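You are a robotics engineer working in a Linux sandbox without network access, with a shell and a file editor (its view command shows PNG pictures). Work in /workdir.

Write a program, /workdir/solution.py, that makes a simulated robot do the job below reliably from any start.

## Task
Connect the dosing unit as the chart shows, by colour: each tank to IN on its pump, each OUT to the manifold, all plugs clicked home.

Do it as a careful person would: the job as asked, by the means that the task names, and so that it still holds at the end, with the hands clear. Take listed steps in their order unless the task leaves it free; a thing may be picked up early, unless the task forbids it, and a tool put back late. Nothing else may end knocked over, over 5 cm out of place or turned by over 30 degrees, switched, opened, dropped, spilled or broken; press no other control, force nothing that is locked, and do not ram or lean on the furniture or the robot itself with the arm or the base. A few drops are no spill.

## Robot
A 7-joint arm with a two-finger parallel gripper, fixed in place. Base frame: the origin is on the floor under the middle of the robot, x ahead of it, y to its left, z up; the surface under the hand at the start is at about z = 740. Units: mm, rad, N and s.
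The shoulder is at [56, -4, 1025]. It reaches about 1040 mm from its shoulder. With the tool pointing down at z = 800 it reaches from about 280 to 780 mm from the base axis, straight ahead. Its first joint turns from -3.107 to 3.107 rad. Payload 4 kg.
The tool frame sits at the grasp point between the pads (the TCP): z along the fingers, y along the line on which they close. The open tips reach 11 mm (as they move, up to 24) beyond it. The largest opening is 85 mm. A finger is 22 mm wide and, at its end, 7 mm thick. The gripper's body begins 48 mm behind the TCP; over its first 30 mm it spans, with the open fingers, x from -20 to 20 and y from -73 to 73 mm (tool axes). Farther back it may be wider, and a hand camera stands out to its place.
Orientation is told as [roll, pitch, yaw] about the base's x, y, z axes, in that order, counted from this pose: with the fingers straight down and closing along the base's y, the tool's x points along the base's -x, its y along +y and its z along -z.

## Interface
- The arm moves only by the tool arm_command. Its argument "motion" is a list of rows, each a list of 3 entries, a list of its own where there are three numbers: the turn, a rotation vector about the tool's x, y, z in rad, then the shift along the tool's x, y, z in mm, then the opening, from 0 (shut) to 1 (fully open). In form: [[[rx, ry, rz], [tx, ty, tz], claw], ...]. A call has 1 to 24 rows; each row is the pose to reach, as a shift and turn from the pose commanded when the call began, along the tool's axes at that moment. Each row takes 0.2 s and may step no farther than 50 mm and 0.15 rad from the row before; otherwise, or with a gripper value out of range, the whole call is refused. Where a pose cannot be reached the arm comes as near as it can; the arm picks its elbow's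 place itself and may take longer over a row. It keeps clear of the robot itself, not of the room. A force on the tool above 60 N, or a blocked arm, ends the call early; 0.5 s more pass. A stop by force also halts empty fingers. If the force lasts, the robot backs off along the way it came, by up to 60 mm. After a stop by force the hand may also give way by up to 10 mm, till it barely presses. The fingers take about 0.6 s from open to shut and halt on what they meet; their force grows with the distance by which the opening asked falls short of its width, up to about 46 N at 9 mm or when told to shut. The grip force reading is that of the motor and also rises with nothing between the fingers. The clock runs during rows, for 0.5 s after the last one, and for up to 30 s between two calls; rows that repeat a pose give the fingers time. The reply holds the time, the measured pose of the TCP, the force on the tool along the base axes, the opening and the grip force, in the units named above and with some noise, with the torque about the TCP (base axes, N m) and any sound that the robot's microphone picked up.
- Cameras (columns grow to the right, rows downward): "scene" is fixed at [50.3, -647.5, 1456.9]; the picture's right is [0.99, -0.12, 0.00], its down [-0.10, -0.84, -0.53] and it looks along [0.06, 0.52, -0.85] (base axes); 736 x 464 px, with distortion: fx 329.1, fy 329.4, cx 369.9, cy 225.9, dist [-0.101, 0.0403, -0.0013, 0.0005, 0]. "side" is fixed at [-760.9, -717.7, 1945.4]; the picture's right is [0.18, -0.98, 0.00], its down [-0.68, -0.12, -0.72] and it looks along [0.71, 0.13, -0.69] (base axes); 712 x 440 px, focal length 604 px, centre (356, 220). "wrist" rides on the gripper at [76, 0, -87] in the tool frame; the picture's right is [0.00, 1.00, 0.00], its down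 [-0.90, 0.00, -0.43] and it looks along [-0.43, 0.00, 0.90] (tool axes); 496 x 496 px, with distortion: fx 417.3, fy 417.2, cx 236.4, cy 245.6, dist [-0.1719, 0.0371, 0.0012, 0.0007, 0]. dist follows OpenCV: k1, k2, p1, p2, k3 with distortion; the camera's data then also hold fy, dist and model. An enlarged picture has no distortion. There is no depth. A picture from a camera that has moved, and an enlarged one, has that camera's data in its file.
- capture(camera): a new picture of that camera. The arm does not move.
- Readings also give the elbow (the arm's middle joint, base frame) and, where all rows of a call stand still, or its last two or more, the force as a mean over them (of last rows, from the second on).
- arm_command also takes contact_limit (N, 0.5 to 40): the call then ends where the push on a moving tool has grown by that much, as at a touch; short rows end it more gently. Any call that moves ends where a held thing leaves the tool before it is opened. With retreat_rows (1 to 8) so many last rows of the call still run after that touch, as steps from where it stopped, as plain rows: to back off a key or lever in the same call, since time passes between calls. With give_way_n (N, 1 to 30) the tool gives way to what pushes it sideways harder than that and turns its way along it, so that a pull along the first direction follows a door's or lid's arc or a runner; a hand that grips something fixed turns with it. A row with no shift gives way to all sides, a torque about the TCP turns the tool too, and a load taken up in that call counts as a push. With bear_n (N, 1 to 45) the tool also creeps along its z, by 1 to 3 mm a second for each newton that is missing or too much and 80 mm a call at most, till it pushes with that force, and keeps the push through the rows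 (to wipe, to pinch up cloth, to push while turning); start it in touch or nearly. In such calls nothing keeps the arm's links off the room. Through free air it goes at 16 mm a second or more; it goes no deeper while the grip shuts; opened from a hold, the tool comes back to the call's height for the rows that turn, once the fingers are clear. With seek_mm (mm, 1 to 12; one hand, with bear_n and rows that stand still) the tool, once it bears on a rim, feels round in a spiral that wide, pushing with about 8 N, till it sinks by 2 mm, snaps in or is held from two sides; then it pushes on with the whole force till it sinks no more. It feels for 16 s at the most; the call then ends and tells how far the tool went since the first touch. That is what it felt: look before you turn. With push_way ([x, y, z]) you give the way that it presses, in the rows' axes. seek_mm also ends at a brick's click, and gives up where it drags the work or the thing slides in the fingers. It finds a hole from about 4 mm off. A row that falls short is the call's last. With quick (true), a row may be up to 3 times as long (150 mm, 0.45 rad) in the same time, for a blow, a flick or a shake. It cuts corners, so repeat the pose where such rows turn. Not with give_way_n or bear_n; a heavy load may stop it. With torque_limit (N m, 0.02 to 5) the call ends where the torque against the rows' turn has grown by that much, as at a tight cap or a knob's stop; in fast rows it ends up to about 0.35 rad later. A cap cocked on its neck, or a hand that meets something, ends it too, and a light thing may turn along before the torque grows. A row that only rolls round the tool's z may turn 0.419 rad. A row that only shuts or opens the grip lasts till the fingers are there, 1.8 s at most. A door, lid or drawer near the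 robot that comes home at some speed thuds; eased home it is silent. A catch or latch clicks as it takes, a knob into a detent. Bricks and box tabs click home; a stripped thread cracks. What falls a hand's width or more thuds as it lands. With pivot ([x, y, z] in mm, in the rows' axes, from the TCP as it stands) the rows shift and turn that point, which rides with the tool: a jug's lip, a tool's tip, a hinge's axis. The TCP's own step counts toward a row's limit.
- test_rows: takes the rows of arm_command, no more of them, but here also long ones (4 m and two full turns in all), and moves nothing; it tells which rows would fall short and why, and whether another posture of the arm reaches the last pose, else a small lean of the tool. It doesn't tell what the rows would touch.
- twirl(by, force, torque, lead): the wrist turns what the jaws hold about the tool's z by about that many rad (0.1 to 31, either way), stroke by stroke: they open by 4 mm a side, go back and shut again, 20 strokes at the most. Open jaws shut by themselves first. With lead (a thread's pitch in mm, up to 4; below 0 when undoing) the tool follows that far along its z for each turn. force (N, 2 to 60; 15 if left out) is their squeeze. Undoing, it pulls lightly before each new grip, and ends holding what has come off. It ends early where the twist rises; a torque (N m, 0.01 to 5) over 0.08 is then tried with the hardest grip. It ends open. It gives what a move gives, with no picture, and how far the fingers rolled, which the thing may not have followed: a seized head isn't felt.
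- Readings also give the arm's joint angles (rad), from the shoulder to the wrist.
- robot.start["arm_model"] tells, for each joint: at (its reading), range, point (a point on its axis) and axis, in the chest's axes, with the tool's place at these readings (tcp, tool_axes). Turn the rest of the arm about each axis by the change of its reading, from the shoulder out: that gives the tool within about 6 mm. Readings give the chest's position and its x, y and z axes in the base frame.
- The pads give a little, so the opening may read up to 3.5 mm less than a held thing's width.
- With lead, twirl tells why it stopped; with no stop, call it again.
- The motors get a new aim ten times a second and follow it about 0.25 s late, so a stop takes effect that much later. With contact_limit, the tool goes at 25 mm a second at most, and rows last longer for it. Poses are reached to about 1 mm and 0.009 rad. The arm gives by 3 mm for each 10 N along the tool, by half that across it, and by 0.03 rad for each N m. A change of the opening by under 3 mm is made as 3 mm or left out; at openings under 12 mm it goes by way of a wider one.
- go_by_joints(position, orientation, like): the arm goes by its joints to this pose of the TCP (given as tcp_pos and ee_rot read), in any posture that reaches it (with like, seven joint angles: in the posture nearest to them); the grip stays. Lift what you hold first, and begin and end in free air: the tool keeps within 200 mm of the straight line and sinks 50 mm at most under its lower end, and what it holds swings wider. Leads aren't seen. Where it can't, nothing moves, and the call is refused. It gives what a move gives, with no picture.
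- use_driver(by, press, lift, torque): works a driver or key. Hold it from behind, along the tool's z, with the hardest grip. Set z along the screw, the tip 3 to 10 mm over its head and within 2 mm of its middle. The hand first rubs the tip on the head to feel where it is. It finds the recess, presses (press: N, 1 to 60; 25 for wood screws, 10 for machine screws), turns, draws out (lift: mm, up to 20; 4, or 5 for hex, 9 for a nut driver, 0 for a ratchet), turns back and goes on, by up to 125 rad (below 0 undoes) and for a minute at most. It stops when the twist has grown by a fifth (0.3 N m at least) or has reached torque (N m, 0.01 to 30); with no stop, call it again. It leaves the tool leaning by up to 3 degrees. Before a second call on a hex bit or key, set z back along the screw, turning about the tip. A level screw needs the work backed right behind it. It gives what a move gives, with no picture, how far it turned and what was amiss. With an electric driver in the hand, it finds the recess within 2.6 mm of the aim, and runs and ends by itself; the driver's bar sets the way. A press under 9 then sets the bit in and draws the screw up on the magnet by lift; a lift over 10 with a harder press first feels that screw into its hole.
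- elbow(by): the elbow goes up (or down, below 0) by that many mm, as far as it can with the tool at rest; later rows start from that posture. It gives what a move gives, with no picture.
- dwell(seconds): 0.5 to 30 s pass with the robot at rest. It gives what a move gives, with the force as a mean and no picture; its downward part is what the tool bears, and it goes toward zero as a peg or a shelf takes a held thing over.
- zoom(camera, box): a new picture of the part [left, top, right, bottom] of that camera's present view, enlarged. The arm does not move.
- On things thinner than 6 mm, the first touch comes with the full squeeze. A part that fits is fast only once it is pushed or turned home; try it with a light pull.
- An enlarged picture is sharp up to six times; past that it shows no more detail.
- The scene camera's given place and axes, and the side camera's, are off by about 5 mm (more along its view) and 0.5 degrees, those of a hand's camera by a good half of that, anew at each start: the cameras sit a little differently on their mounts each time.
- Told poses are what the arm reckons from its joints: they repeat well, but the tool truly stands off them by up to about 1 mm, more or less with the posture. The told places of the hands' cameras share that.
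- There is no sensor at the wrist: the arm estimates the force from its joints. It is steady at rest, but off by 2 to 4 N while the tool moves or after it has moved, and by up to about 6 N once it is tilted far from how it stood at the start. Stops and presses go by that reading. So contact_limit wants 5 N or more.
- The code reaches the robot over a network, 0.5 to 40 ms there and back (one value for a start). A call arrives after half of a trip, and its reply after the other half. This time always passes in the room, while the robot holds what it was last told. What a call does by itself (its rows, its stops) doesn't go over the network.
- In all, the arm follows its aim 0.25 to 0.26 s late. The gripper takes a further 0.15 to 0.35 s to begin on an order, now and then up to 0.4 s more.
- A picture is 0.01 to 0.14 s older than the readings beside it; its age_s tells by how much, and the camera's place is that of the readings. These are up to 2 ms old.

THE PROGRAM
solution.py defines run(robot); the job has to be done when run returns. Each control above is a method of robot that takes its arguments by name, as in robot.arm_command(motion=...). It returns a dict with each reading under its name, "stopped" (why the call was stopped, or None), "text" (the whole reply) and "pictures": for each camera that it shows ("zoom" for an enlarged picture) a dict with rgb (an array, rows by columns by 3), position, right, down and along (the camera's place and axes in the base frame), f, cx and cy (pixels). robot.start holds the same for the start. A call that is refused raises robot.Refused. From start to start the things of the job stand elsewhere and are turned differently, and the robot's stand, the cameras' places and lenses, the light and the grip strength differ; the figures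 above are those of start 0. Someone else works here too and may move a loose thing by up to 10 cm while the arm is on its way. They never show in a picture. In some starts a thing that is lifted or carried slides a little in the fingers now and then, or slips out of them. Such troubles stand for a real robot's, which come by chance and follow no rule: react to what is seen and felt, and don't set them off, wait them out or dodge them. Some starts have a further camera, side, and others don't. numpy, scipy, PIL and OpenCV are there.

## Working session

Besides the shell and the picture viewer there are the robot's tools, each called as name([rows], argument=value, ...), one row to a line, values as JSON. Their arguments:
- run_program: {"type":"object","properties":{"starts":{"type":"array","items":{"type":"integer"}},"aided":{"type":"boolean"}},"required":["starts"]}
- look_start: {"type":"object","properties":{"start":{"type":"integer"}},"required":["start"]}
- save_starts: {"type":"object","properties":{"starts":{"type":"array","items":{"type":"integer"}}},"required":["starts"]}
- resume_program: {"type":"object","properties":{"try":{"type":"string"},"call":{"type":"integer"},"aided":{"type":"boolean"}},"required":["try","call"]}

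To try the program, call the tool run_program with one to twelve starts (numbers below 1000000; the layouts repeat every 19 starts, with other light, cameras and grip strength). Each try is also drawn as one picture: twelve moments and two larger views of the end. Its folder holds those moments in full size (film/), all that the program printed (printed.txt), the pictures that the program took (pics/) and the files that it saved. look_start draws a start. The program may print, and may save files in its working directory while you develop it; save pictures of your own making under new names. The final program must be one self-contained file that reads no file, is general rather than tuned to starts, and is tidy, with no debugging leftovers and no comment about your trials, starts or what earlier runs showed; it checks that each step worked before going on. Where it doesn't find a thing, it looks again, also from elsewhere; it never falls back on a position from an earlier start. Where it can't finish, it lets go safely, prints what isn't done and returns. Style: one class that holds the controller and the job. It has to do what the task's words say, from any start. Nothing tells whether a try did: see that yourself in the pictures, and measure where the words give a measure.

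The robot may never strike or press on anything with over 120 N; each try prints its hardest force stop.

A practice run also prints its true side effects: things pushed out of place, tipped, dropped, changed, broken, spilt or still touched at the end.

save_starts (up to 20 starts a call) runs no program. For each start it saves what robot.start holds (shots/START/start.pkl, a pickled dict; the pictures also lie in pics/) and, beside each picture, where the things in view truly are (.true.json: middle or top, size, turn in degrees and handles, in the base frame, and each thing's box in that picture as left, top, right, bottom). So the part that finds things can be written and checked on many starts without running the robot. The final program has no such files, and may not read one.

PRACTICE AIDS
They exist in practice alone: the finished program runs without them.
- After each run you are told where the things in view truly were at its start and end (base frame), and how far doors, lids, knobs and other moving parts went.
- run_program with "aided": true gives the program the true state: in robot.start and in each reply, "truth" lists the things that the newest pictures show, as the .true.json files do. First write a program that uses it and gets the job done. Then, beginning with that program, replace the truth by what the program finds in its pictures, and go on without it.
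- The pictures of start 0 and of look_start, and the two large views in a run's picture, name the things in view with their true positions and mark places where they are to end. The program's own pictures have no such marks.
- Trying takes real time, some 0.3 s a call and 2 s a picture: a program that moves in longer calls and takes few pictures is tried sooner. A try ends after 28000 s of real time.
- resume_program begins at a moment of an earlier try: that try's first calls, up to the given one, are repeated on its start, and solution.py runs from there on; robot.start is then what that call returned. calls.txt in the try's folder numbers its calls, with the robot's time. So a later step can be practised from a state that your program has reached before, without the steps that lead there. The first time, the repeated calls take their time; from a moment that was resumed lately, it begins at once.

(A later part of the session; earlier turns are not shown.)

```bash
cd /workdir && cat src/c_unit.py src/d_see.py
```

```text
    # ------------------------------------------------------------------ pictures

    def read_camera(self):
        """Takes the camera's mounting and its white balance from the first picture."""
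        picture = self.state["pictures"]["wrist"]
        place, axes = self.pose()
        self.mount = axes.T @ (picture["position"] - place)
        self.camera_axes = {name: axes.T @ picture[name] for name in ("right", "down", "along")}
        self.lens = {name: picture[name] for name in ("f", "fy", "cx", "cy", "dist") if name in picture}
        self.picture_size = np.array(picture["rgb"].shape[1::-1])
        pixels = picture["rgb"].reshape(-1, 3).astype(np.float32)
        pale = pixels[(pixels.min(1) > 0.72 * pixels.max(1)) & (pixels.max(1) > 130)]
        white = np.median(pale, axis=0) if len(pale) > 2000 else np.ones(3, np.float32)
        self.white_gain = white.mean() / white / 255

    def look(self, box=None):
        """A wrist picture, or an enlarged part, with a map of how strong each hose colour is."""
        if box is None:
            picture = dict(self.robot.capture(camera="wrist")["pictures"]["wrist"])
        else:
            picture = dict(self.robot.zoom(camera="wrist", box=box)["pictures"]["zoom"])
        return self.develop(picture)

    def develop(self, picture):
        balanced = (picture["rgb"] * self.white_gain).astype(np.float32)
        hue, saturation, value = cv2.split(cv2.cvtColor(balanced, cv2.COLOR_RGB2HSV))
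        off = np.abs((hue - HUES[:, None, None] + 180) % 360 - 180)
        picture["tint"] = (np.clip((HUE_WIDTHS[:, None, None] - off) / 6, 0, 1)
                           * np.clip((saturation - 0.15) / (SATURATIONS[:, None, None] - 0.15), 0, 1)
                           * np.clip((value - 0.08) / 0.07, 0, 1)).astype(np.float32)
        picture["any"] = picture["tint"].max(0)
        return picture

    def camera(self, picture, error=None):
        """Place and axes (right, down, along) of a picture's camera, with its error undone."""
        error = self.camera_error if error is None else error
        axes = np.column_stack([picture["right"], picture["down"], picture["along"]])
        return picture["position"] + axes @ error[:3], axes @ cv2.Rodrigues(error[3:])[0]

    def project(self, picture, points, error=None):
        """Pixels of base frame points."""
        place, axes = self.camera(picture, error)
        local = (points - place) @ axes
        depth = np.maximum(local[..., 2], 1.0)
        x, y = np.clip(local[..., 0] / depth, -2, 2), np.clip(local[..., 1] / depth, -2, 2)
        k1, k2, p1, p2, k3 = picture.get("dist", np.zeros(5))
        r2 = x * x + y * y
        gain = 1 + r2 * (k1 + r2 * (k2 + r2 * k3))
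        x, y = (x * gain + 2 * p1 * x * y + p2 * (r2 + 2 * x * x),
                y * gain + p1 * (r2 + 2 * y * y) + 2 * p2 * x * y)
        return np.stack([picture["cx"] + picture["f"] * x,
                         picture["cy"] + picture.get("fy", picture["f"]) * y], -1)

    def unproject(self, picture, pixel, height):
        """The point at a height that a pixel shows."""
        matrix = np.array([[picture["f"], 0, picture["cx"]],
                           [0, picture.get("fy", picture["f"]), picture["cy"]], [0, 0, 1]])
        flat = cv2.undistortPoints(np.array([[pixel]], float), matrix,
                                   np.array(picture.get("dist", np.zeros(5)), float))[0, 0]
        place, axes = self.camera(picture)
        ray = axes @ np.append(flat, 1.0)
        return place + ray * (height - place[2]) / min(ray[2], -1e-3)

    def look_at(self, target, views):
        """Goes to the best view of a point that can be reached safely, and takes a picture.

        A view is (drawback, yaw, slope of the line of sight from straight down, its length, how
        far the point lies above the picture's middle as an angle).
        """
        shape = self.hand_points(FULL_OPENING)
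        gaze = np.arctan2(-self.camera_axes["along"][0], self.camera_axes["along"][2])
        options = []
        for drawback, yaw, slope, distance, high in views:
            axes = hand_axes(yaw, slope + high - gaze)
            place = target - distance * heading(yaw, slope - np.pi / 2) - axes @ self.mount
            joints, cost = self.postures(place, axes)
            cost = drawback + 0.5 * cost + 0.25 * np.abs(joints - self.joints()).sum(1)
            points = shape @ axes.T + place
            if (np.isfinite(cost).any() and points[:, 2].min() > self.bench + 80
                    and self.clearance(points) > 30):
                options.append((cost.min(), place, axes, joints[cost.argmin()]))
        trouble = Trouble("found no place to look from")
        for _, place, axes, joints in sorted(options, key=lambda option: option[0])[:3]:
            try:
                self.travel(place, axes, joints)
            except Trouble as failure:
                trouble = failure
                continue
            self.set_opening(FULL_OPENING)
            return self.look()
        raise trouble

    # ------------------------------------------------------------------ finding the sockets

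    def find_rings(self, picture):
        """Rough places of the coloured socket rings in a picture, as (colour, point)."""
        rings = []
        for colour, tint in enumerate(picture["tint"]):
            for level in (0.5, 0.35, 0.65, 0.2, 0.1):
                contours, nesting = cv2.findContours((tint > level).astype(np.uint8),
                                                     cv2.RETR_CCOMP, cv2.CHAIN_APPROX_NONE)
                for hole, links in zip(contours, nesting[0] if contours else ()):
                    rim = contours[links[3]]
                    if links[3] < 0 or len(hole) < 8 or len(rim) < 20:
                        continue
                    pixel, sizes, _ = cv2.fitEllipse(rim)
                    point = self.unproject(picture, pixel, self.bench + SOCKET_HEIGHT)
                    size = max(sizes) * ((point - picture["position"]) @ picture["along"]) / picture["f"]
                    if (0.12 < cv2.contourArea(hole) / cv2.contourArea(rim) < 0.7
                            and 17 < size < 33
                            and np.linalg.norm(hole.mean((0, 1)) - pixel) < 0.12 * max(sizes)
                            and not any(c == colour and np.linalg.norm(p - point) < 10
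                                        for c, p in rings)):
                        rings.append((colour, point))
        return rings

    @staticmethod
    def row_of(rings):
        """The longest straight row among the sighted rings: its rings, middle and direction."""
        points = np.array([point[:2] for _, point in rings]).reshape(-1, 2)
        best = np.zeros(len(points), bool)
        for i, start in enumerate(points):
            for end in points[:i]:
                if np.linalg.norm(end - start) > 40:
                    near = np.abs((points - start) @ (unit(end - start)[::-1] * [1, -1])) < 14
                    best = near if near.sum() > best.sum() else best
        if best.sum() < 3:
            return [], None, None
        middle = points[best].mean(0)
        direction = np.linalg.svd(points[best] - middle)[2][0]
        direction *= np.sign(direction @ [middle[1], -middle[0]])
        row = []
        for colour, point in sorted((ring for ring, near in zip(rings, best) if near),
                                    key=lambda ring: ring[1][:2] @ direction):
            if row and row[-1][0] == colour and np.linalg.norm(row[-1][1][-1] - point) < 20:
                row[-1][1].append(point)
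            else:
                row.append((colour, [point]))
        return [(colour, np.mean(seen, axis=0)) for colour, seen in row], middle, direction

    def find_sockets(self):
        """Looks around until the row of twelve sockets is seen, and names them."""
        rings, pictures = [], []
        place = self.pose()[0]
        focus = np.arctan2(place[1], place[0])
        for radius, slope, distance, offset in ((600, 0.6, 430, 0), (640, 0.75, 450, 12),
                                                (540, 0.55, 400, 6)):
            bearings = list(np.radians(np.arange(-120, 121, 24) + offset))
            while bearings:
                bearing = min(bearings, key=lambda b: abs(b - focus))
                bearings.remove(bearing)
                target = radius * heading(bearing) + (self.bench + SOCKET_HEIGHT) * UP
                try:
                    picture = self.look_at(target, [(abs(side), bearing + side, slope, distance, 0.05)
                                                    for side in (0, -0.3, 0.3)])
                except Trouble:
                    continue
                pictures.append(picture)
                rings += self.find_rings(picture)
                row, middle, direction = self.row_of(rings)
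                if all(sum(c == colour for c, _ in row) == len(ROLES) for colour in range(3)):
                    self.name_sockets(row, direction)
                    return pictures
                if row:
                    focus = np.arctan2(middle[1], middle[0])
                    if abs(bearing - focus) > 1.1:
                        break
        raise Trouble("the twelve sockets were not found")

    def name_sockets(self, row, direction):
        """Each colour's rings run tank, IN, OUT, manifold; the tanks stand farther apart."""
        gaps = [np.linalg.norm(row[a][1] - row[b][1]) for a, b in ((0, 2), (-1, -3))]
        roles = ROLES if gaps[0] > gaps[1] else ROLES[::-1]
        for colour in range(3):
            places = [point for c, point in row if c == colour]
            four = [Socket(colour, role, place) for role, place in zip(roles, places)]
            for i, socket in enumerate(four):
                socket.partner = four[i ^ 1]
            self.sockets += four
        self.set_unit_frame(direction)

    def set_unit_frame(self, direction):
        places = np.array([socket.place for socket in self.sockets])
        middle = places.mean(0)
        along = np.linalg.svd(places[:, :2] - middle[:2])[2][0]
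        along = np.append(along * np.sign(along @ direction), 0.0)
        self.unit_axes = np.column_stack([along, np.cross(along, UP), UP])
        self.origin = (middle + along * ((places - middle) @ along).min())[:2]
        self.bench = middle[2] - SOCKET_HEIGHT
        self.inward = -self.unit_axes[:, 1]
        self.facing = np.arctan2(self.inward[1], self.inward[0])
        self.middle = self.to_unit(places)[:, 0].max() / 2

    def ring_pixel(self, picture, socket):
        """The exact pixel of a socket's middle, or None where its ring is not seen whole."""
        angles = np.arange(32) * np.pi / 16
        spokes = np.outer(np.cos(angles), self.unit_axes[:, 0]) + np.outer(np.sin(angles), UP)
        tint, centre = picture["tint"][socket.colour], socket.place
        inner, outer = RING_RADII

        def strength(centres, radius):
            return sample(tint, self.project(picture, centres[..., None, :] + radius * spokes))

        steps = np.arange(-9.0, 9.1, 1.0)
        grid = centre + (steps[:, None, None] * self.unit_axes[:, 0]
                         + 1.5 * steps[:, None] * UP).reshape(-1, 3)
        match = (2 * strength(grid, (inner + outer) / 2) - strength(grid, inner - 2.5)
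                 - strength(grid, outer + 2.5)).mean(1)
        centre = grid[match.argmax()]
        band = strength(centre, (inner + outer) / 2)
        if match.max() < 0.6 or band.min() < 0.5 * np.median(band):
            return None
        radii = np.arange(inner - 2.5, outer + 2.6, 0.25)
        for _ in range(3):
            profile = np.array([strength(centre, radius) for radius in radii])
            if profile.max(0).min() < 0.3:
                return None
            profile = np.clip(profile / profile.max(0) - 0.3, 0, 0.4)
            middle = radii @ profile / profile.sum(0)
            centre = centre + 2 * (middle @ spokes) / len(spokes)
        return self.project(picture, centre)

    def calibrate(self, pictures):
        """Views the sockets from several sides; solves their places and the camera's error."""
        length = 2 * self.middle
        stations = [(0.08, 0.7, 0.75), (0.3, 0.7, 1.0), (0.55, 0.7, 0.75),
                    (0.45, -0.7, 0.75), (0.7, -0.7, 1.0), (0.92, -0.7, 0.75)]
        if self.to_unit(self.pose()[0])[0] > length / 2:
            stations.reverse()
        for share, side, slope in stations:
            views = [(2 * (1 - part) + abs(steep - slope) + distance / 200,
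                      self.facing + part * side, steep, distance, high)
                     for part in (1, 0.6, 0.2) for steep in (0.6, 0.75, 1.0)
                     for distance in (210, 260) for high in (0.05, 0.3)]
            try:
                pictures.append(self.look_at(self.from_unit(share * length, 0, SOCKET_HEIGHT), views))
            except Trouble:
                continue
        self.adjust(pictures)

    def adjust(self, pictures):
        for _ in range(2):
            seen = []
            for picture in pictures:
                pixels = {i: self.ring_pixel(picture, s) for i, s in enumerate(self.sockets)}
                pixels = {i: pixel for i, pixel in pixels.items() if pixel is not None}
                if pixels:
                    seen.append((picture, list(pixels), np.array(list(pixels.values()))))
            guess = np.array([socket.place for socket in self.sockets])
            spread = np.array([2.0, 2.0, 3.0, 0.005, 0.005, 0.005])

            def misfit(values):
                error, places = values[:6] * spread, guess + values[6:42].reshape(-1, 3)
                slips = values[42:].reshape(-1, 3)
                local = self.to_unit(places)
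                trend = np.polyval(np.polyfit(local[:, 0], local[:, 1], 1), local[:, 0])
                return np.concatenate(
                    [values[:6], values[6:42] / 30, slips.ravel() / 0.4,
                     (local[:, 2] - local[:, 2].mean()) / 0.5, (local[:, 1] - trend) / 0.7]
                    + [(self.project(picture, places[which] + slip, error) - pixels).ravel() / 0.3
                       for (picture, which, pixels), slip in zip(seen, slips)])

            fit = least_squares(misfit, np.zeros(42 + 3 * len(seen)), loss="soft_l1", f_scale=2.0,
                                max_nfev=12)
            self.camera_error = fit.x[:6] * spread
            for socket, place in zip(self.sockets, guess + fit.x[6:42].reshape(-1, 3)):
                socket.place = place
            self.set_unit_frame(self.unit_axes[:2, 0])

    # ------------------------------------------------------------------ finding plugs and hoses

    def shows(self, picture, points):
        """Whether the points lie in a picture that was taken with open fingers, clear of them."""
        height, width = picture["any"].shape
        column, row = np.moveaxis(self.project(picture, points), -1, 0)
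        behind_finger = ((np.abs(column - picture["cx"]) > 0.26 * picture["f"])
< truncated lines 277-345 >
...)
            best = trials[np.argsort(-score(trials, progress))[:count // 8]]
            shape = 0.7 * (best - middle).T @ (best - middle) / len(best) + 0.15 * shape
            middle = best.mean(0)
        return middle

    def fit_plug(self, plug, pictures, reach):
        """The plug's pose that best fits the pictures. From one picture it is taken to lie flat;
        two also give its height and pitch. Its score is that of the worse picture."""
        free = float(len(pictures) > 1)

        def matches(values, margin):
            axes = heading(values[:, 3], values[:, 4])
            return np.array([self.outline_match(picture, plug.colour, values[:, :3], axes, margin)
                             for picture in pictures])

        values = self.maximise(
            lambda v, progress: (matches(v, 2.4 - 1.4 * progress).mean(0) - 0.3 * v[:, 4] ** 2
                                 - 0.05 * np.maximum(0, self.bench + BARREL_RADIUS - 2 - v[:, 2])),
            [*plug.centre, plug.yaw, 0.0], [reach, reach, 4 * free, 0.15, 0.1 * free], rounds=10)
        return replace(plug, centre=values[:3], axis=heading(values[3], values[4]),
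                       score=matches(values[None], 3.0).min())

    def find_plugs(self, picture):
        """The loose plugs that a picture from above shows whole."""
        points = self.map_points()
        pixels, shown = self.project(picture, points).astype(np.float32), self.shows(picture, points)
        seated = np.array([self.on_bench(picture, s.place - BARREL_HALF * self.inward)
                           for s in self.sockets if s.filled]).reshape(-1, 3)
        shifts = np.array([(x, y, 0) for x in range(-8, 9, 2) for y in range(-8, 9, 2)], float)
        yaws = np.tile(np.arange(18) * np.pi / 18, len(shifts))
        shifts = np.repeat(shifts, 18, axis=0)
        plugs = []
        for colour, tint in enumerate(picture["tint"]):
            thick = cv2.GaussianBlur(cv2.remap(tint, pixels, None, cv2.INTER_LINEAR), (0, 0), 5 / MAP_CELL)
            for spot in points[shown & (thick > 0.45) & (thick == cv2.dilate(thick, np.ones((7, 7))))]:
                match = self.outline_match(picture, colour, spot + shifts, heading(yaws), 2.2)
                best = match.argmax()
                if match[best] < 0.36:
                    continue
                plug = self.fit_plug(Plug(colour, spot + shifts[best], heading(yaws[best])), [picture], 1.5)
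                around = plug.centre + 36 * heading(plug.yaw + np.array([-0.3, 0.3, np.pi - 0.3, np.pi + 0.3]))
                necks = plug.centre + np.array([along * plug.axis + across * np.cross(UP, plug.axis)
                                                for along in (-19, 19) for across in (-7, -3.5, 0, 3.5, 7)])
                if (plug.score > 0.55 and self.shows(picture, around).all()
                        and sample(tint, self.project(picture, necks)).mean() < 0.29
                        and (np.linalg.norm(seated - plug.centre, axis=1) > 14).all()
                        and self.to_unit(plug.centre)[1] > 4):
                    plugs.append(self.point_forward(picture, plug))
        return self.distinct(sorted(plugs, key=lambda plug: -plug.score))

    @staticmethod
    def distinct(plugs):
        """The plugs without those that repeat an earlier one."""
        return [plug for i, plug in enumerate(plugs)
                if all(np.linalg.norm(plug.centre - other.centre) > 13 or other.colour != plug.colour
                       for other in plugs[:i])]

    def on_bench(self, picture, point, height=BARREL_RADIUS):
        """Where a raised point seems to lie in a picture, were it this high over the bench."""
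        eye = self.camera(picture)[0]
        return eye + (point - eye) * (self.bench + height - eye[2]) / (point[2] - eye[2])

    def point_forward(self, picture, plug):
        """Turns a found barrel so that its hose is behind it."""
        def hose_behind(option):
            root = option.tail - np.outer([1.5, 2.5, 3.5], option.axis)
            return (self.trace(picture, option, 12)[-1][2].max()
                    + 6 * sample(picture["tint"][plug.colour], self.project(picture, root)).mean())

        return max(plug, replace(plug, axis=-plug.axis), key=hose_behind)

    def trace(self, picture, plug, steps):
        """Beam search along a plug's hose. For each step it gives the places, headings and scores
        of the best tracks, and for each track the one of the step before that it goes on from."""
        turns = np.linspace(-0.32, 0.32, 11)
        places = (self.on_bench(picture, plug.tail, HOSE_RADIUS + 1)
                  + np.outer([-2, 0, 2], np.cross(UP, plug.axis)))
        yaws, scores, bends = np.full(3, plug.yaw + np.pi), np.zeros(3), np.zeros(3)
        layers = [(places, yaws, scores, np.arange(3))]
        for _ in range(steps):
            parents = np.repeat(np.arange(len(yaws)), len(turns))
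            change = np.tile(turns, len(yaws))
            yaws = yaws[parents] + change
            places = places[parents] + TRACE_STEP * heading(yaws)
            probes = places[:, None] + heading(yaws + np.pi / 2)[:, None] * [[-1.6], [0], [1.6]]
            pixels = self.project(picture, probes)
            own = sample(picture["tint"][plug.colour], pixels).mean(1)
            other = sample(picture["any"], pixels).mean(1) - own
            gain = np.minimum(2.8 * own + 1.6 * other - 1.0, 0.6 + 0.6 * own)
            gain = np.where(self.shows(picture, places), gain, -0.1)
            scores = scores[parents] + gain - 3 * change ** 2 - 4 * (change - bends[parents]) ** 2
            order = np.argsort(-scores)[:1500]
            cells = np.round(np.column_stack([places[order, :2] / 2.5, yaws[order] / 0.13]))
            keep = order[np.sort(np.unique(cells @ [1e8, 1e4, 1], return_index=True)[1])[:260]]
            places, yaws, scores, bends = places[keep], yaws[keep], scores[keep], change[keep]
            layers.append((places, yaws, scores, parents[keep]))
        return layers

    @staticmethod
    def track(layers, index=None):
        """The points of one track of a beam search, by default the best one."""
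        index = layers[-1][2].argmax() if index is None else index
        points = []
        for places, _, _, parents in reversed(layers):
            points.append(places[index])
            index = parents[index]
        return np.array(points[::-1])

    def seated_plug(self, socket):
        return Plug(socket.colour, socket.place - BARREL_HALF * self.inward, self.inward)

    def joins(self, picture, plug, ends):
        """For each end that the plug's hose can be followed to: (score, plug, end, hose)."""
        layers = self.trace(picture, plug, int(HOSE_LENGTH / TRACE_STEP) + 8)
        found = []
        for end in ends:
            other = self.seated_plug(end) if isinstance(end, Socket) else end
            tail = self.on_bench(picture, other.tail, HOSE_RADIUS + 1)
            best = (-np.inf, 0, 0)
            for step in range(len(layers) - 20, len(layers)):
                places, yaws, scores, _ = layers[step]
                total = (scores - (np.linalg.norm(places - tail, axis=1) / 3) ** 2
                         - 6 * wrap(yaws - other.yaw) ** 2) / step
                total -= ((step * TRACE_STEP - HOSE_LENGTH) / 70) ** 2
                best = max(best, (total.max(), step, total.argmax()))
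            if best[0] > 0.25:
                found.append((best[0], plug, end, self.track(layers[:best[1] + 1], best[2])))
        return found

    def tie(self, plug, end, hose, picture):
        """Notes a plug's hose, where other hoses cover it, and the plug or socket at its end."""
        pixels = self.project(picture, hose)
        covered = hose[sample(picture["any"], pixels) > sample(picture["tint"][plug.colour], pixels) + 0.3]
        plug.mate, plug.hose, plug.covered = end, hose, covered
        if isinstance(end, Plug):
            end.mate, end.hose, end.covered = plug, hose[::-1], covered

    def open_ends(self, plugs):
        """The plugs, and the sockets of half connected hoses, whose other end is not known yet."""
        return ([s for s in self.sockets if s.filled and not s.partner.filled and all(p.mate is not s for p in plugs)]
                + [plug for plug in plugs if plug.mate is None])

    def pair_up(self, plugs, pictures):
        """Pairs the ends between which a hose can be followed."""
        ends = self.open_ends(plugs)
        found = [(*join, picture) for plug in plugs for picture in pictures if self.shows(picture, plug.tail)
                 for join in self.joins(picture, plug, [e for e in ends if e is not plug and e.colour == plug.colour])]
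        for _, plug, end, hose, picture in sorted(found, key=lambda join: -join[0]):
            if {plug, end} <= set(self.open_ends(plugs)):
                self.tie(plug, end, hose, picture)

    def pair_rest(self, plugs, pictures):
        """Follows the hoses from the ends that are left. Where no plug was found at the far end of
        one, it adds a plug there."""
        traces = []
        for end in self.open_ends(plugs):
            start = self.seated_plug(end) if isinstance(end, Socket) else end
            for picture in pictures:
                if self.shows(picture, start.tail):
                    layers = self.trace(picture, start, int(HOSE_LENGTH / TRACE_STEP))
                    traces.append((layers[-1][2].max(), end, self.track(layers)[::-1], picture))
        for _, end, hose, picture in sorted(traces, key=lambda trace: -trace[0]):
            if end in self.open_ends(plugs):
                axis = unit(hose[0] - hose[4])
                guess = Plug(end.colour, hose[0] + (BARREL_HALF + COLLAR_LENGTH) * axis + 4 * UP, axis)
                near = [p for p in plugs if p.colour == end.colour and p.mate is None and p is not end
                        and np.linalg.norm(p.centre - guess.centre) < 120]
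                plugs += [] if near else [guess]
                self.tie(min(near or [guess], key=lambda p: np.linalg.norm(p.centre - guess.centre)), end, hose, picture)

    def look_down(self, target, distance, high=0.1):
        """A picture from as nearly straight above the target as the arm can take."""
        return self.look_at(target, [(2 * abs(side) + 4 * slope + 6 * (1 - share), self.facing + side,
                                      slope, share * distance, high)
                                     for side in (0, -0.3, 0.3, -0.7, 0.7)
                                     for slope in (0.0, 0.12, 0.24, 0.36, 0.5, 0.65, 0.8)
                                     for share in (1, 0.9, 0.8)])

    def survey(self, enough, first=None):
        """Views the bench from one place after another till enough of the loose plugs are seen.
        It begins over a given point, else where plugs are expected. Gives the plugs and pictures."""
        stations = [self.from_unit(self.middle + offset, 170, 0) for offset in (-450, -225, 0, 225, 450)]
        spares = [self.from_unit(self.middle + offset, out, 0)
                  for offset, out in ((-110, 240), (-340, 240), (-520, 110), (110, 240), (340, 240), (520, 110))]
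        if first is not None:
            first = self.from_unit(self.to_unit(first)[0], 170, 0)
            stations = [first] + sorted(stations + spares, key=lambda s: np.linalg.norm(s - first))[:5]
        else:
            here = self.to_unit(self.pose()[0])[0]
            wanted = {cdist([place], stations).argmin() for place in self.expected}
            order = sorted(range(len(stations)), reverse=bool(here > self.middle))
            stations = [stations[i] for i in sorted(order, key=lambda i: i not in wanted)]
            stations += [spares[i] for i in np.random.default_rng(len(self.setbacks)).permutation(6)[:2]]
        sightings, plugs, pictures = [], [], []
        for station in stations:
            try:
                picture = self.look_down(station, 500, 0.2)
            except Trouble:
                continue
            pictures.append(picture)
            eye = self.camera(picture)[0]
            sightings += [(np.linalg.norm(plug.centre[:2] - eye[:2]), plug) for plug in self.find_plugs(picture)]
            plugs = [replace(plug) for plug in
                     self.distinct([plug for _, plug in sorted(sightings, key=lambda seen: seen[0])])]
            self.pair_up(plugs, pictures)
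            if enough(plugs):
                break
        self.pair_rest(plugs, pictures)
        if first is None:
            self.expected = [plug.hose.mean(0) for plug in plugs]
        return plugs, pictures

    def inspect(self, plug):
        """Looks at a plug from straight above; gives it anew, the other plugs and the picture. A plug
        that is not seen again is looked for anew once; after that it is taken to be hidden."""
        picture = self.look_down(plug.centre, 330)
        plugs = self.find_plugs(picture)
        same = min((p for p in plugs if p.colour == plug.colour and p.axis @ plug.axis > 0.7),
                   key=lambda p: np.linalg.norm(p.centre - plug.centre), default=None)
        if same is None or np.linalg.norm(same.centre - plug.centre) > 30:
            if plug.score > 0 and not self.reluctance(plug.centre):
                self.setbacks.append(plug.centre)
                raise Trouble("a plug is no longer where it was seen")
            same = replace(plug, score=0.0)
        return (replace(plug, centre=same.centre, axis=same.axis, score=same.score),
                [other for other in plugs if other is not same], picture)

    def present_camera(self):
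        place, axes = self.pose()
        return dict(self.lens, position=place + axes @ self.mount,
                    **{name: axes @ way for name, way in self.camera_axes.items()})

    def zoom_on(self, point, reach):
        """An enlarged picture of what lies within reach of a point."""
        camera = self.present_camera()
        half = self.lens["f"] * reach / np.linalg.norm(point - camera["position"])
        middle = np.clip(self.project(camera, point), half, self.picture_size - half)
        return self.look([int(edge) for edge in (*(middle - half), *(middle + half))])

    def seat_gap(self, socket):
        """How far the plug in a socket stands out from its home; None where none is seen. The
        camera has to look from behind the plug."""
        picture = self.zoom_on(socket.place - 28 * self.inward, 32)
        gaps = np.arange(-2.0, NIPPLE_LENGTH, 0.2)
        centres = socket.place - np.outer(BARREL_HALF + gaps, self.inward)
        axes = np.tile(self.inward, (len(gaps), 1))
        match = np.max([self.rear_match(picture, socket.colour, centres + shift * self.unit_axes[:, 0],
                                        axes, 0.8, front=False) for shift in np.arange(-1.5, 1.6, 0.5)], axis=0)
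        return float(np.median(gaps[match > match.max() - 0.08])) if match.max() > 0.4 else None
```

```bash
cd /workdir && sed -n 1,80p src/d_see.py
```

```text
    # ------------------------------------------------------------------ finding plugs and hoses

    def shows(self, picture, points):
        """Whether the points lie in a picture that was taken with open fingers, clear of them."""
        height, width = picture["any"].shape
        column, row = np.moveaxis(self.project(picture, points), -1, 0)
        behind_finger = ((np.abs(column - picture["cx"]) > 0.26 * picture["f"])
                         & (row > picture["cy"] + 0.1 * picture["f"]))
        return (column > 2) & (column < width - 3) & (row > 2) & (row < height - 15) & ~behind_finger

    def map_points(self):
        rows, columns = np.indices(MAP_SHAPE)
        local = np.dstack([np.dstack([columns, rows]) * MAP_CELL + MAP_CORNER,
                           np.full(MAP_SHAPE, BARREL_RADIUS)])
        return local @ self.unit_axes.T + np.append(self.origin, self.bench)

    def map_cells(self, points):
        return (self.to_unit(points)[..., :2] - MAP_CORNER) / MAP_CELL

    def edge_steps(self, picture, colour, edges, outward, margin):
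        """How much the colour drops across edge points; under another hose a point counts less."""
        inside = self.project(picture, edges - margin * outward)
        own = sample(picture["tint"][colour], inside)
        beyond = sample(picture["tint"][colour], self.project(picture, edges + margin * outward))
        return own - beyond + 0.4 * (sample(picture["any"], inside) - own)

    def sight_frame(self, picture, centres, axes):
        """For plugs in a picture: the cosine between axis and line of sight, the way across the
        plug, the way from its axis to the side that faces the camera, and its axis as seen."""
        sight = unit(centres - self.camera(picture)[0])
        side = unit(np.cross(axes, sight))
        return ((axes * sight).sum(1)[:, None, None], side[:, None], np.cross(axes, side)[:, None],
                np.cross(sight, side)[:, None])

    def outline_match(self, picture, colour, centres, axes, margin):
        """How well barrels of these poses match a picture: colour inside, none outside."""
        slant, side, top, ahead = self.sight_frame(picture, centres, axes)
        centres, axes = centres[:, None], axes[:, None]
        lengths = np.linspace(-0.8, 0.8, 6)[:, None] * BARREL_HALF
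        across = np.array([-0.85, -0.75, -0.45, 0.0, 0.45, 0.75, 0.85])[:, None]
        bulge = np.sqrt(1 - across ** 2)
        edges, outward, weights = [], [], []
        for sign in (-1, 1):
            edges += [centres + lengths * axes + sign * BARREL_RADIUS * side,
                      centres + sign * BARREL_HALF * axes
                      + BARREL_RADIUS * (across * side + sign * np.sign(slant) * bulge * top)]
            outward += [sign * side + 0 * lengths,
                        unit(np.abs(slant) * across * side + sign * bulge * ahead)]
            hidden = (sign * slant[:, 0] < -0.25) & (np.abs(across.T) < 0.7)
            weights += [np.ones((len(centres), len(lengths))), np.where(hidden, 0.0, 0.8)]
        edges, outward, weights = (np.concatenate(v, 1) for v in (edges, outward, weights))
        return (self.edge_steps(picture, colour, edges, outward, margin) * weights).sum(1) / weights.sum(1)

    def rear_match(self, picture, colour, centres, axes, margin, front=True):
        """How well plugs of these poses match a close picture from behind: at the foot of the
        collar, the end of the hose and, with front, the barrel's far rim."""
        slant, side, top, ahead = self.sight_frame(picture, centres, axes)
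        arcs = [(-BARREL_HALF, COLLAR_RADIUS, -1, np.linspace(-1.45, 1.45, 13)),
                (-BARREL_HALF - COLLAR_LENGTH, HOSE_RADIUS, 1, np.linspace(-0.9, 0.9, 7)),
                (BARREL_HALF - 0.5, BARREL_RADIUS - 0.1, 1, np.linspace(-0.8, 0.8, 9))]
        edges, outward = [], []
        for length, radius, sign, angles in arcs[:2 + front]:
            across, bulge = np.sin(angles)[:, None], np.cos(angles)[:, None]
            edges.append((centres + length * axes)[:, None] + radius * (across * side + bulge * top))
            outward.append(sign * unit(slant * across * side + bulge * ahead))
        return self.edge_steps(picture, colour, np.concatenate(edges, 1), np.concatenate(outward, 1),
                               margin).mean(1)

    @staticmethod
    def maximise(score, start, spread, rounds=9, count=160):
        """Random search that narrows in on the best values. The score function gets rows of values
        and how far the search is (0 to 1)."""
        random = np.random.default_rng(0)
        middle, shape = np.array(start, float), np.diag(np.square(spread, dtype=float))
        for progress in np.linspace(0, 1, rounds):
            trials = np.vstack([middle, random.multivariate_normal(middle, shape, count)])
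            best = trials[np.argsort(-score(trials, progress))[:count // 8]]
            shape = 0.7 * (best - middle).T @ (best - middle) / len(best) + 0.15 * shape
            middle = best.mean(0)
        return middle
```

```bash
cd /workdir && cat src/e_job.py
```

```text
    # ------------------------------------------------------------------ taking hold

    def grip_at(self, point, yaw, lean, width):
        """The grip whose lowest finger edge is at the bench, or level with a raised point's
        underside."""
        axes = hand_axes(yaw, lean)
        corner = np.append(point[:2], max(point[2] - GRIP_LOW, self.bench + 0.7))
        opening = BARREL_OPENING if width > 2 * HOSE_RADIUS else HOSE_OPENING
        place = corner - axes @ [FINGER_HALF * np.sign(lean), 0, self.tip_length(width)]
        return Grip(place, axes, opening, width)

    def plug_grip(self, plug):
        """The grip with which a plug can be put in."""
        return self.grip_at(plug.centre - GRIP_BACK * heading(plug.yaw), plug.yaw, LEAN, 2 * BARREL_RADIUS)

    def crowding(self, grip, picture, others):
        """The area, in square mm, that hoses and other plugs take of the fingers' way."""
        gaps = np.arange(grip.width / 2 + 3, grip.opening / 2 + FINGER_THICKNESS + 2, 1.5)
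        shape = np.array([(x, side * y, self.tip_length(grip.width))
                          for x in np.arange(-15, 15.1, 1.5) for y in gaps for side in (-1, 1)])
        points = shape @ grip.axes.T + grip.place
        points = points[points[:, 2] < points[:, 2].min() + 12] * [1, 1, 0] + (self.bench + 5) * UP
        taken = sample(picture["any"], self.project(picture, points)) > 0.45
        for other in others:
            offsets = (points - other.centre)[:, :2]
            along = np.clip(offsets @ other.axis[:2], -BARREL_HALF - COLLAR_LENGTH, BARREL_HALF + NIPPLE_LENGTH)
            taken |= np.linalg.norm(offsets - np.outer(along, other.axis[:2]), axis=1) < COLLAR_RADIUS
        return taken.sum() * 1.5 ** 2

    def crossed_at(self, plug, picture, steps=20):
        """How far behind a plug's tip the last hose lies that crosses over it or over the first
        part of its own hose; 0 if none does."""
        front = plug.centre + np.outer(np.arange(BARREL_HALF + NIPPLE_LENGTH, -24, -TRACE_STEP), plug.axis)
        pixels = self.project(picture, np.vstack([front, self.track(self.trace(picture, plug, steps))]))
        foreign = np.delete(picture["tint"], plug.colour, axis=0).max(0)
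        over = sample(cv2.dilate(foreign, np.ones((2, 2))), pixels) > 0.5
        over &= sample(picture["tint"][plug.colour], pixels) < 0.4
        return TRACE_STEP * (np.flatnonzero(over).max(initial=-1) + 1)

    def hand_fits(self, place, axes, opening):
        return self.clearance(self.hand_points(opening) @ axes.T + place) > 4

    def take_hold(self, grip, leeway):
        """Lowers the open fingers till they touch, at most leeway too high, and shuts them."""
        self.slide(grip.place + 12 * UP, grip.axes, step=6, contact_limit=10)
        for _ in range(2):
            self.slide(grip.place - 4 * UP, grip.axes, step=1.5, contact_limit=7)
            rest = self.pose()[0][2] - grip.place[2]
            if rest < 2.5:
                break
        if rest > leeway:
            raise Trouble("the fingers came down on something")
        self.slide(grip.place + (rest + 1.0) * UP, grip.axes)
        width = self.set_opening(0.0)
        if not grip.width - 3.5 < width < grip.width + 1.5:
            raise Trouble(f"the fingers shut to {width:.1f} mm instead of {grip.width:.0f} mm")

    def let_go(self, opening):
        """Opens the fingers and draws them back along their own line."""
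        self.set_opening(opening)
        place, axes = self.aim
        self.slide(place - 35 * axes[:, 2] + 10 * UP, step=12)

    def lift_clear(self):
        """Raises the fingers over all hoses."""
        place = self.aim[0]
        if place[2] < self.bench + 110:
            self.slide(np.append(place[:2], self.bench + 115), step=20)

    def put_down(self):
        """After a setback: lays down what the fingers may hold, and lifts the hand."""
        self.aim = place, axes = self.pose()
        if self.opening == 0:
            _, out, height = self.to_unit(place + axes[:, 2] * self.tip_length(2 * BARREL_RADIUS))
            if self.state["grip_width"] > 3 and height > 15:
                self.slide(place + self.unit_axes[:, 1] * max(0.0, 90 - out), step=5, contact_limit=15)
                self.slide(self.aim[0] - (height - 9) * UP, step=5, contact_limit=8)
            self.let_go(max(self.state["grip_width"] + 7, HOSE_OPENING))
        self.lift_clear()

    # ------------------------------------------------------------------ putting a plug in

    def held_at(self, grip, plug):
        """A plug's middle and axis in the tool frame of a grip."""
        return grip.axes.T @ (plug.centre - grip.place), grip.axes.T @ heading(plug.yaw)

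    def pose_for(self, held, socket, out, up=0.0):
        """The hand's pose that holds the plug on the socket's axis, so far out from home and up."""
        centre, axis = held
        lean = np.clip(np.arctan2(axis[2], -axis[0]), LEAN - 0.12, LEAN + 0.15)
        axes = hand_axes(self.facing, lean)
        tip = centre + (BARREL_HALF + NIPPLE_LENGTH) * axis
        return socket.place + (NIPPLE_LENGTH - out) * self.inward + up * UP - axes @ tip, axes

    def transfer(self, plug, socket, pinned):
        """The hand's poses from a plug on the bench to just before its socket. A plug that lies
        under a hose is first drawn out backward."""
        grip = self.plug_grip(plug)
        held = self.held_at(grip, plug)
        freed = grip.place + 3 * UP - heading(plug.yaw) * (35.0 if pinned else 0.0)
        lifted = (freed + (CARRY_HEIGHT - BARREL_RADIUS) * UP
                  + self.unit_axes[:, 1] * max(0.0, 70 - self.to_unit(plug.centre)[1]))
        return [(freed, grip.axes), (lifted, grip.axes),
                self.pose_for(held, socket, 60, CARRY_HEIGHT - SOCKET_HEIGHT), self.pose_for(held, socket, 42, 31)]

    def route(self, plug, socket, pinned=False):
        """The planned way that takes a plug from the bench into its socket, or None."""
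        grip = self.plug_grip(plug)
        if not self.hand_fits(grip.place, grip.axes, grip.opening):
            return None
        return self.plan([(grip.place + APPROACH_HEIGHT * UP, grip.axes), *self.transfer(plug, socket, pinned),
                          self.pose_for(self.held_at(grip, plug), socket, 0)], pull=0.05)

    def carry(self, poses):
        """Takes what is held through the poses."""
        found = self.plan([self.aim] + poses, first=self.joints())
        if found is None:
            raise Trouble("found no way for the arm")
        self.follow(found[2], 8.0)

    def measure_held(self, held, colour):
        """Finds from a close picture how the plug lies in the fingers."""
        self.settle()
        place, axes = self.pose()
        centre, axis = place + axes @ held[0], axes @ held[1]
        picture = self.zoom_on(centre - 4 * axis, 32)
        side = axes[:, 1]
        top = np.cross(axis, side)

        def poses(values):
            return (centre + values[:, :3] @ [axis, top, side],
                    unit(axis + values[:, 3:] @ [top, side]))

        def score(values, progress):
            return (self.rear_match(picture, colour, *poses(values), 1.5 - 1.1 * progress)
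                    - ((values / [40, 60, 12, 3, 0.3]) ** 2).sum(1))

        fits = np.array([self.maximise(score, [0, rise, 0, pitch, 0], [3, 2.5, 0.5, 0.08, 0.01], rounds=12)
                         for rise, pitch in ((0, 0), (-5, 0), (5, 0), (0, -0.2), (0, 0.2))])
        best = fits[[score(fits, 1.0).argmax()]]
        if score(best, 0.7)[0] < 0.4:
            raise Trouble("the plug is not seen in the fingers")
        if best[0, 0] < -6 or abs(best[0, 3]) > 0.22:
            raise Trouble("the plug has slid too far in the fingers")
        centre, axis = poses(best)
        return axes.T @ (centre[0] - place), axes.T @ axis[0]

    def push(self, nose, home):
        """Pushes the plug straight on, ever harder and rocking it a little about its nose, till it
        clicks. Home is the hand's pose at the click. Gives how far the plug still stands out."""
        target, axes = home[0] + home[1] @ nose, home[1]
        heard, zero, trim = len(self.sounds), np.array(self.state["force"]), np.zeros(3)
        rocking = [ROCKING * [np.sin(a), 0, np.cos(a)] @ self.unit_axes.T for a in np.arange(8) * np.pi / 4]

        def out():
            place, facing = self.pose()
            return (target - place - facing @ nose) @ self.inward

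        def pose(depth, force, tilt=np.zeros(3)):
            facing = cv2.Rodrigues(tilt)[0] @ axes
            return self.loaded((target - depth * self.inward - facing @ nose, facing), nose, force)

        self.drive([pose(depth, np.zeros(3)) for depth in np.linspace(out(), NIPPLE_LENGTH / 2, 8)])
        for force in PUSH_FORCES:
            depth, load = max(out() - 1, -2), force * self.inward + trim
            self.drive([pose(depth, load, tilt) for tilt in rocking] + [pose(depth, load)] * 3)
            if "snap" in " ".join(self.sounds[heard:]) or (force > 12 and out() > NIPPLE_LENGTH - 3):
                break
            felt = self.state["force"] - zero
            trim += 0.5 * (felt - (felt @ self.inward) * self.inward)
        self.drive([pose(out(), share * load) for share in (0.75, 0.5, 0.25, 0.0)])
        return out()

    def insert(self, nominal, socket):
        """Brings the held plug into the socket, trying beside the aim if it meets the rim."""
        for miss in ((0, 0), (0, 0), (0, 2), (0, -2), (2, 0), (-2, 0)):
            held = self.measure_held(nominal, socket.colour)
            place, axes = self.pose_for(held, socket, 0)
            place = place + self.unit_axes[:, [0, 2]] @ miss
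            self.slide(place - (NIPPLE_LENGTH + 16) * self.inward, axes, step=10)
            self.slide(place - (NIPPLE_LENGTH + 5) * self.inward, axes, step=4)
            nose = held[0] + (BARREL_HALF + 0.7 * NIPPLE_LENGTH) * held[1]
            if self.push(nose, (place, axes)) < NIPPLE_LENGTH - 3:
                return
            self.slide(self.aim[0] - 16 * self.inward, step=4)
            self.slide(*self.pose_for(held, socket, 42, 31), step=10)
        raise Trouble(f"the plug would not go into {socket}")

    def connect(self, plug, socket, picture, route):
        """Takes a plug from the bench and puts it into the socket."""
        _, joints, way = route
        self.setbacks.append(plug.centre)
        self.set_opening(BARREL_OPENING)
        self.travel(*way[0][0], joints[0])
        self.settle()
        seen = self.fit_plug(plug, [picture, self.look()], 2.5)
        if seen.score < 0.5 or np.linalg.norm((seen.centre - plug.centre)[:2]) > 8:
            raise Trouble("a plug is no longer where it was seen")
        grip = self.plug_grip(seen)
        self.slide(grip.place + 50 * UP, grip.axes)
        self.take_hold(grip, 3.5)
        freed, *poses = self.transfer(seen, socket, self.crossed_at(plug, picture) > 0)
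        self.slide(self.aim[0] + freed[0] - grip.place, step=10)
        self.carry(poses)
        self.doubtful.append(socket)
        self.insert(self.held_at(grip, seen), socket)
        self.let_go(BARREL_OPENING + 3)
        self.settle()
        gap = self.seat_gap(socket)
        self.lift_clear()
        if gap is not None and gap < SEAT_TOLERANCE:
            socket.filled = socket.home = True
            self.doubtful.remove(socket)
            self.setbacks.clear()

    def press_home(self, socket, gap):
        """Takes a plug that is not quite home by its collar and presses on the back of its barrel."""
        axes = hand_axes(self.facing, LEAN)
        corner = np.array([-FINGER_HALF, 0, self.tip_length(2 * COLLAR_RADIUS)])
        place = socket.place - (2 * BARREL_HALF + gap + 2) * self.inward + UP - axes @ corner
        found = self.plan([(place - 70 * axes[:, 2], axes), (place, axes), (place + 12 * self.inward, axes)],
                          pull=0.05)
        if found is None:
            raise Trouble(f"{socket} is out of reach")
        self.set_opening(BARREL_OPENING)
        self.travel(place - 70 * axes[:, 2], axes, found[1][0])
        self.slide(place, axes, step=5, contact_limit=10)
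        if self.set_opening(0.0) > 2 * COLLAR_RADIUS - 4:
            self.push(corner + axes.T @ self.inward * (2 * BARREL_HALF + 0.7 * NIPPLE_LENGTH),
                      (place + (gap + 2) * self.inward, axes))
        self.let_go(BARREL_OPENING)
        self.lift_clear()

    def check_socket(self):
        """Looks at the nearest doubtful socket: is a plug in it, and home? If it is not, presses it."""
        here = self.to_unit(self.pose()[0])[0]
        socket = min(self.doubtful, key=lambda s: abs(self.to_unit(s.place)[0] - here))
        socket.filled = True
        gap = self.seat_gap(socket) if self.faces(socket) else None
        for turned, steep in ((0.0, 0.75), (0.3, 0.55), (-0.3, 0.9)):
            if gap is None:
                with suppress(Trouble):
                    self.look_at(socket.place, [(3 * abs(side - turned) + 3 * abs(slope - steep) + distance / 500,
                                                 self.facing + side, slope, distance, 0.05)
                                                for side in (0, -0.3, 0.3) for slope in (0.55, 0.75, 0.9)
                                                for distance in (230, 270)])
                    gap = self.seat_gap(socket)
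        socket.filled, socket.home = gap is not None, gap is not None and gap < SEAT_TOLERANCE
        if socket.filled and not socket.home and socket.presses < 4:
            socket.presses += 1
            self.press_home(socket, gap)
        else:
            self.doubtful = [other for other in self.doubtful if other is not socket]

    def faces(self, socket):
        """Whether the camera now has a good close view of a plug in this socket."""
        camera = self.present_camera()
        sight = socket.place - 30 * self.inward - camera["position"]
        return (self.opening == FULL_OPENING and np.linalg.norm(sight) < 300
                and 0.45 < unit(sight) @ self.inward < 0.85 and abs(unit(sight) @ camera["right"]) < 0.24
                and abs(unit(sight) @ camera["down"]) < 0.35)
```

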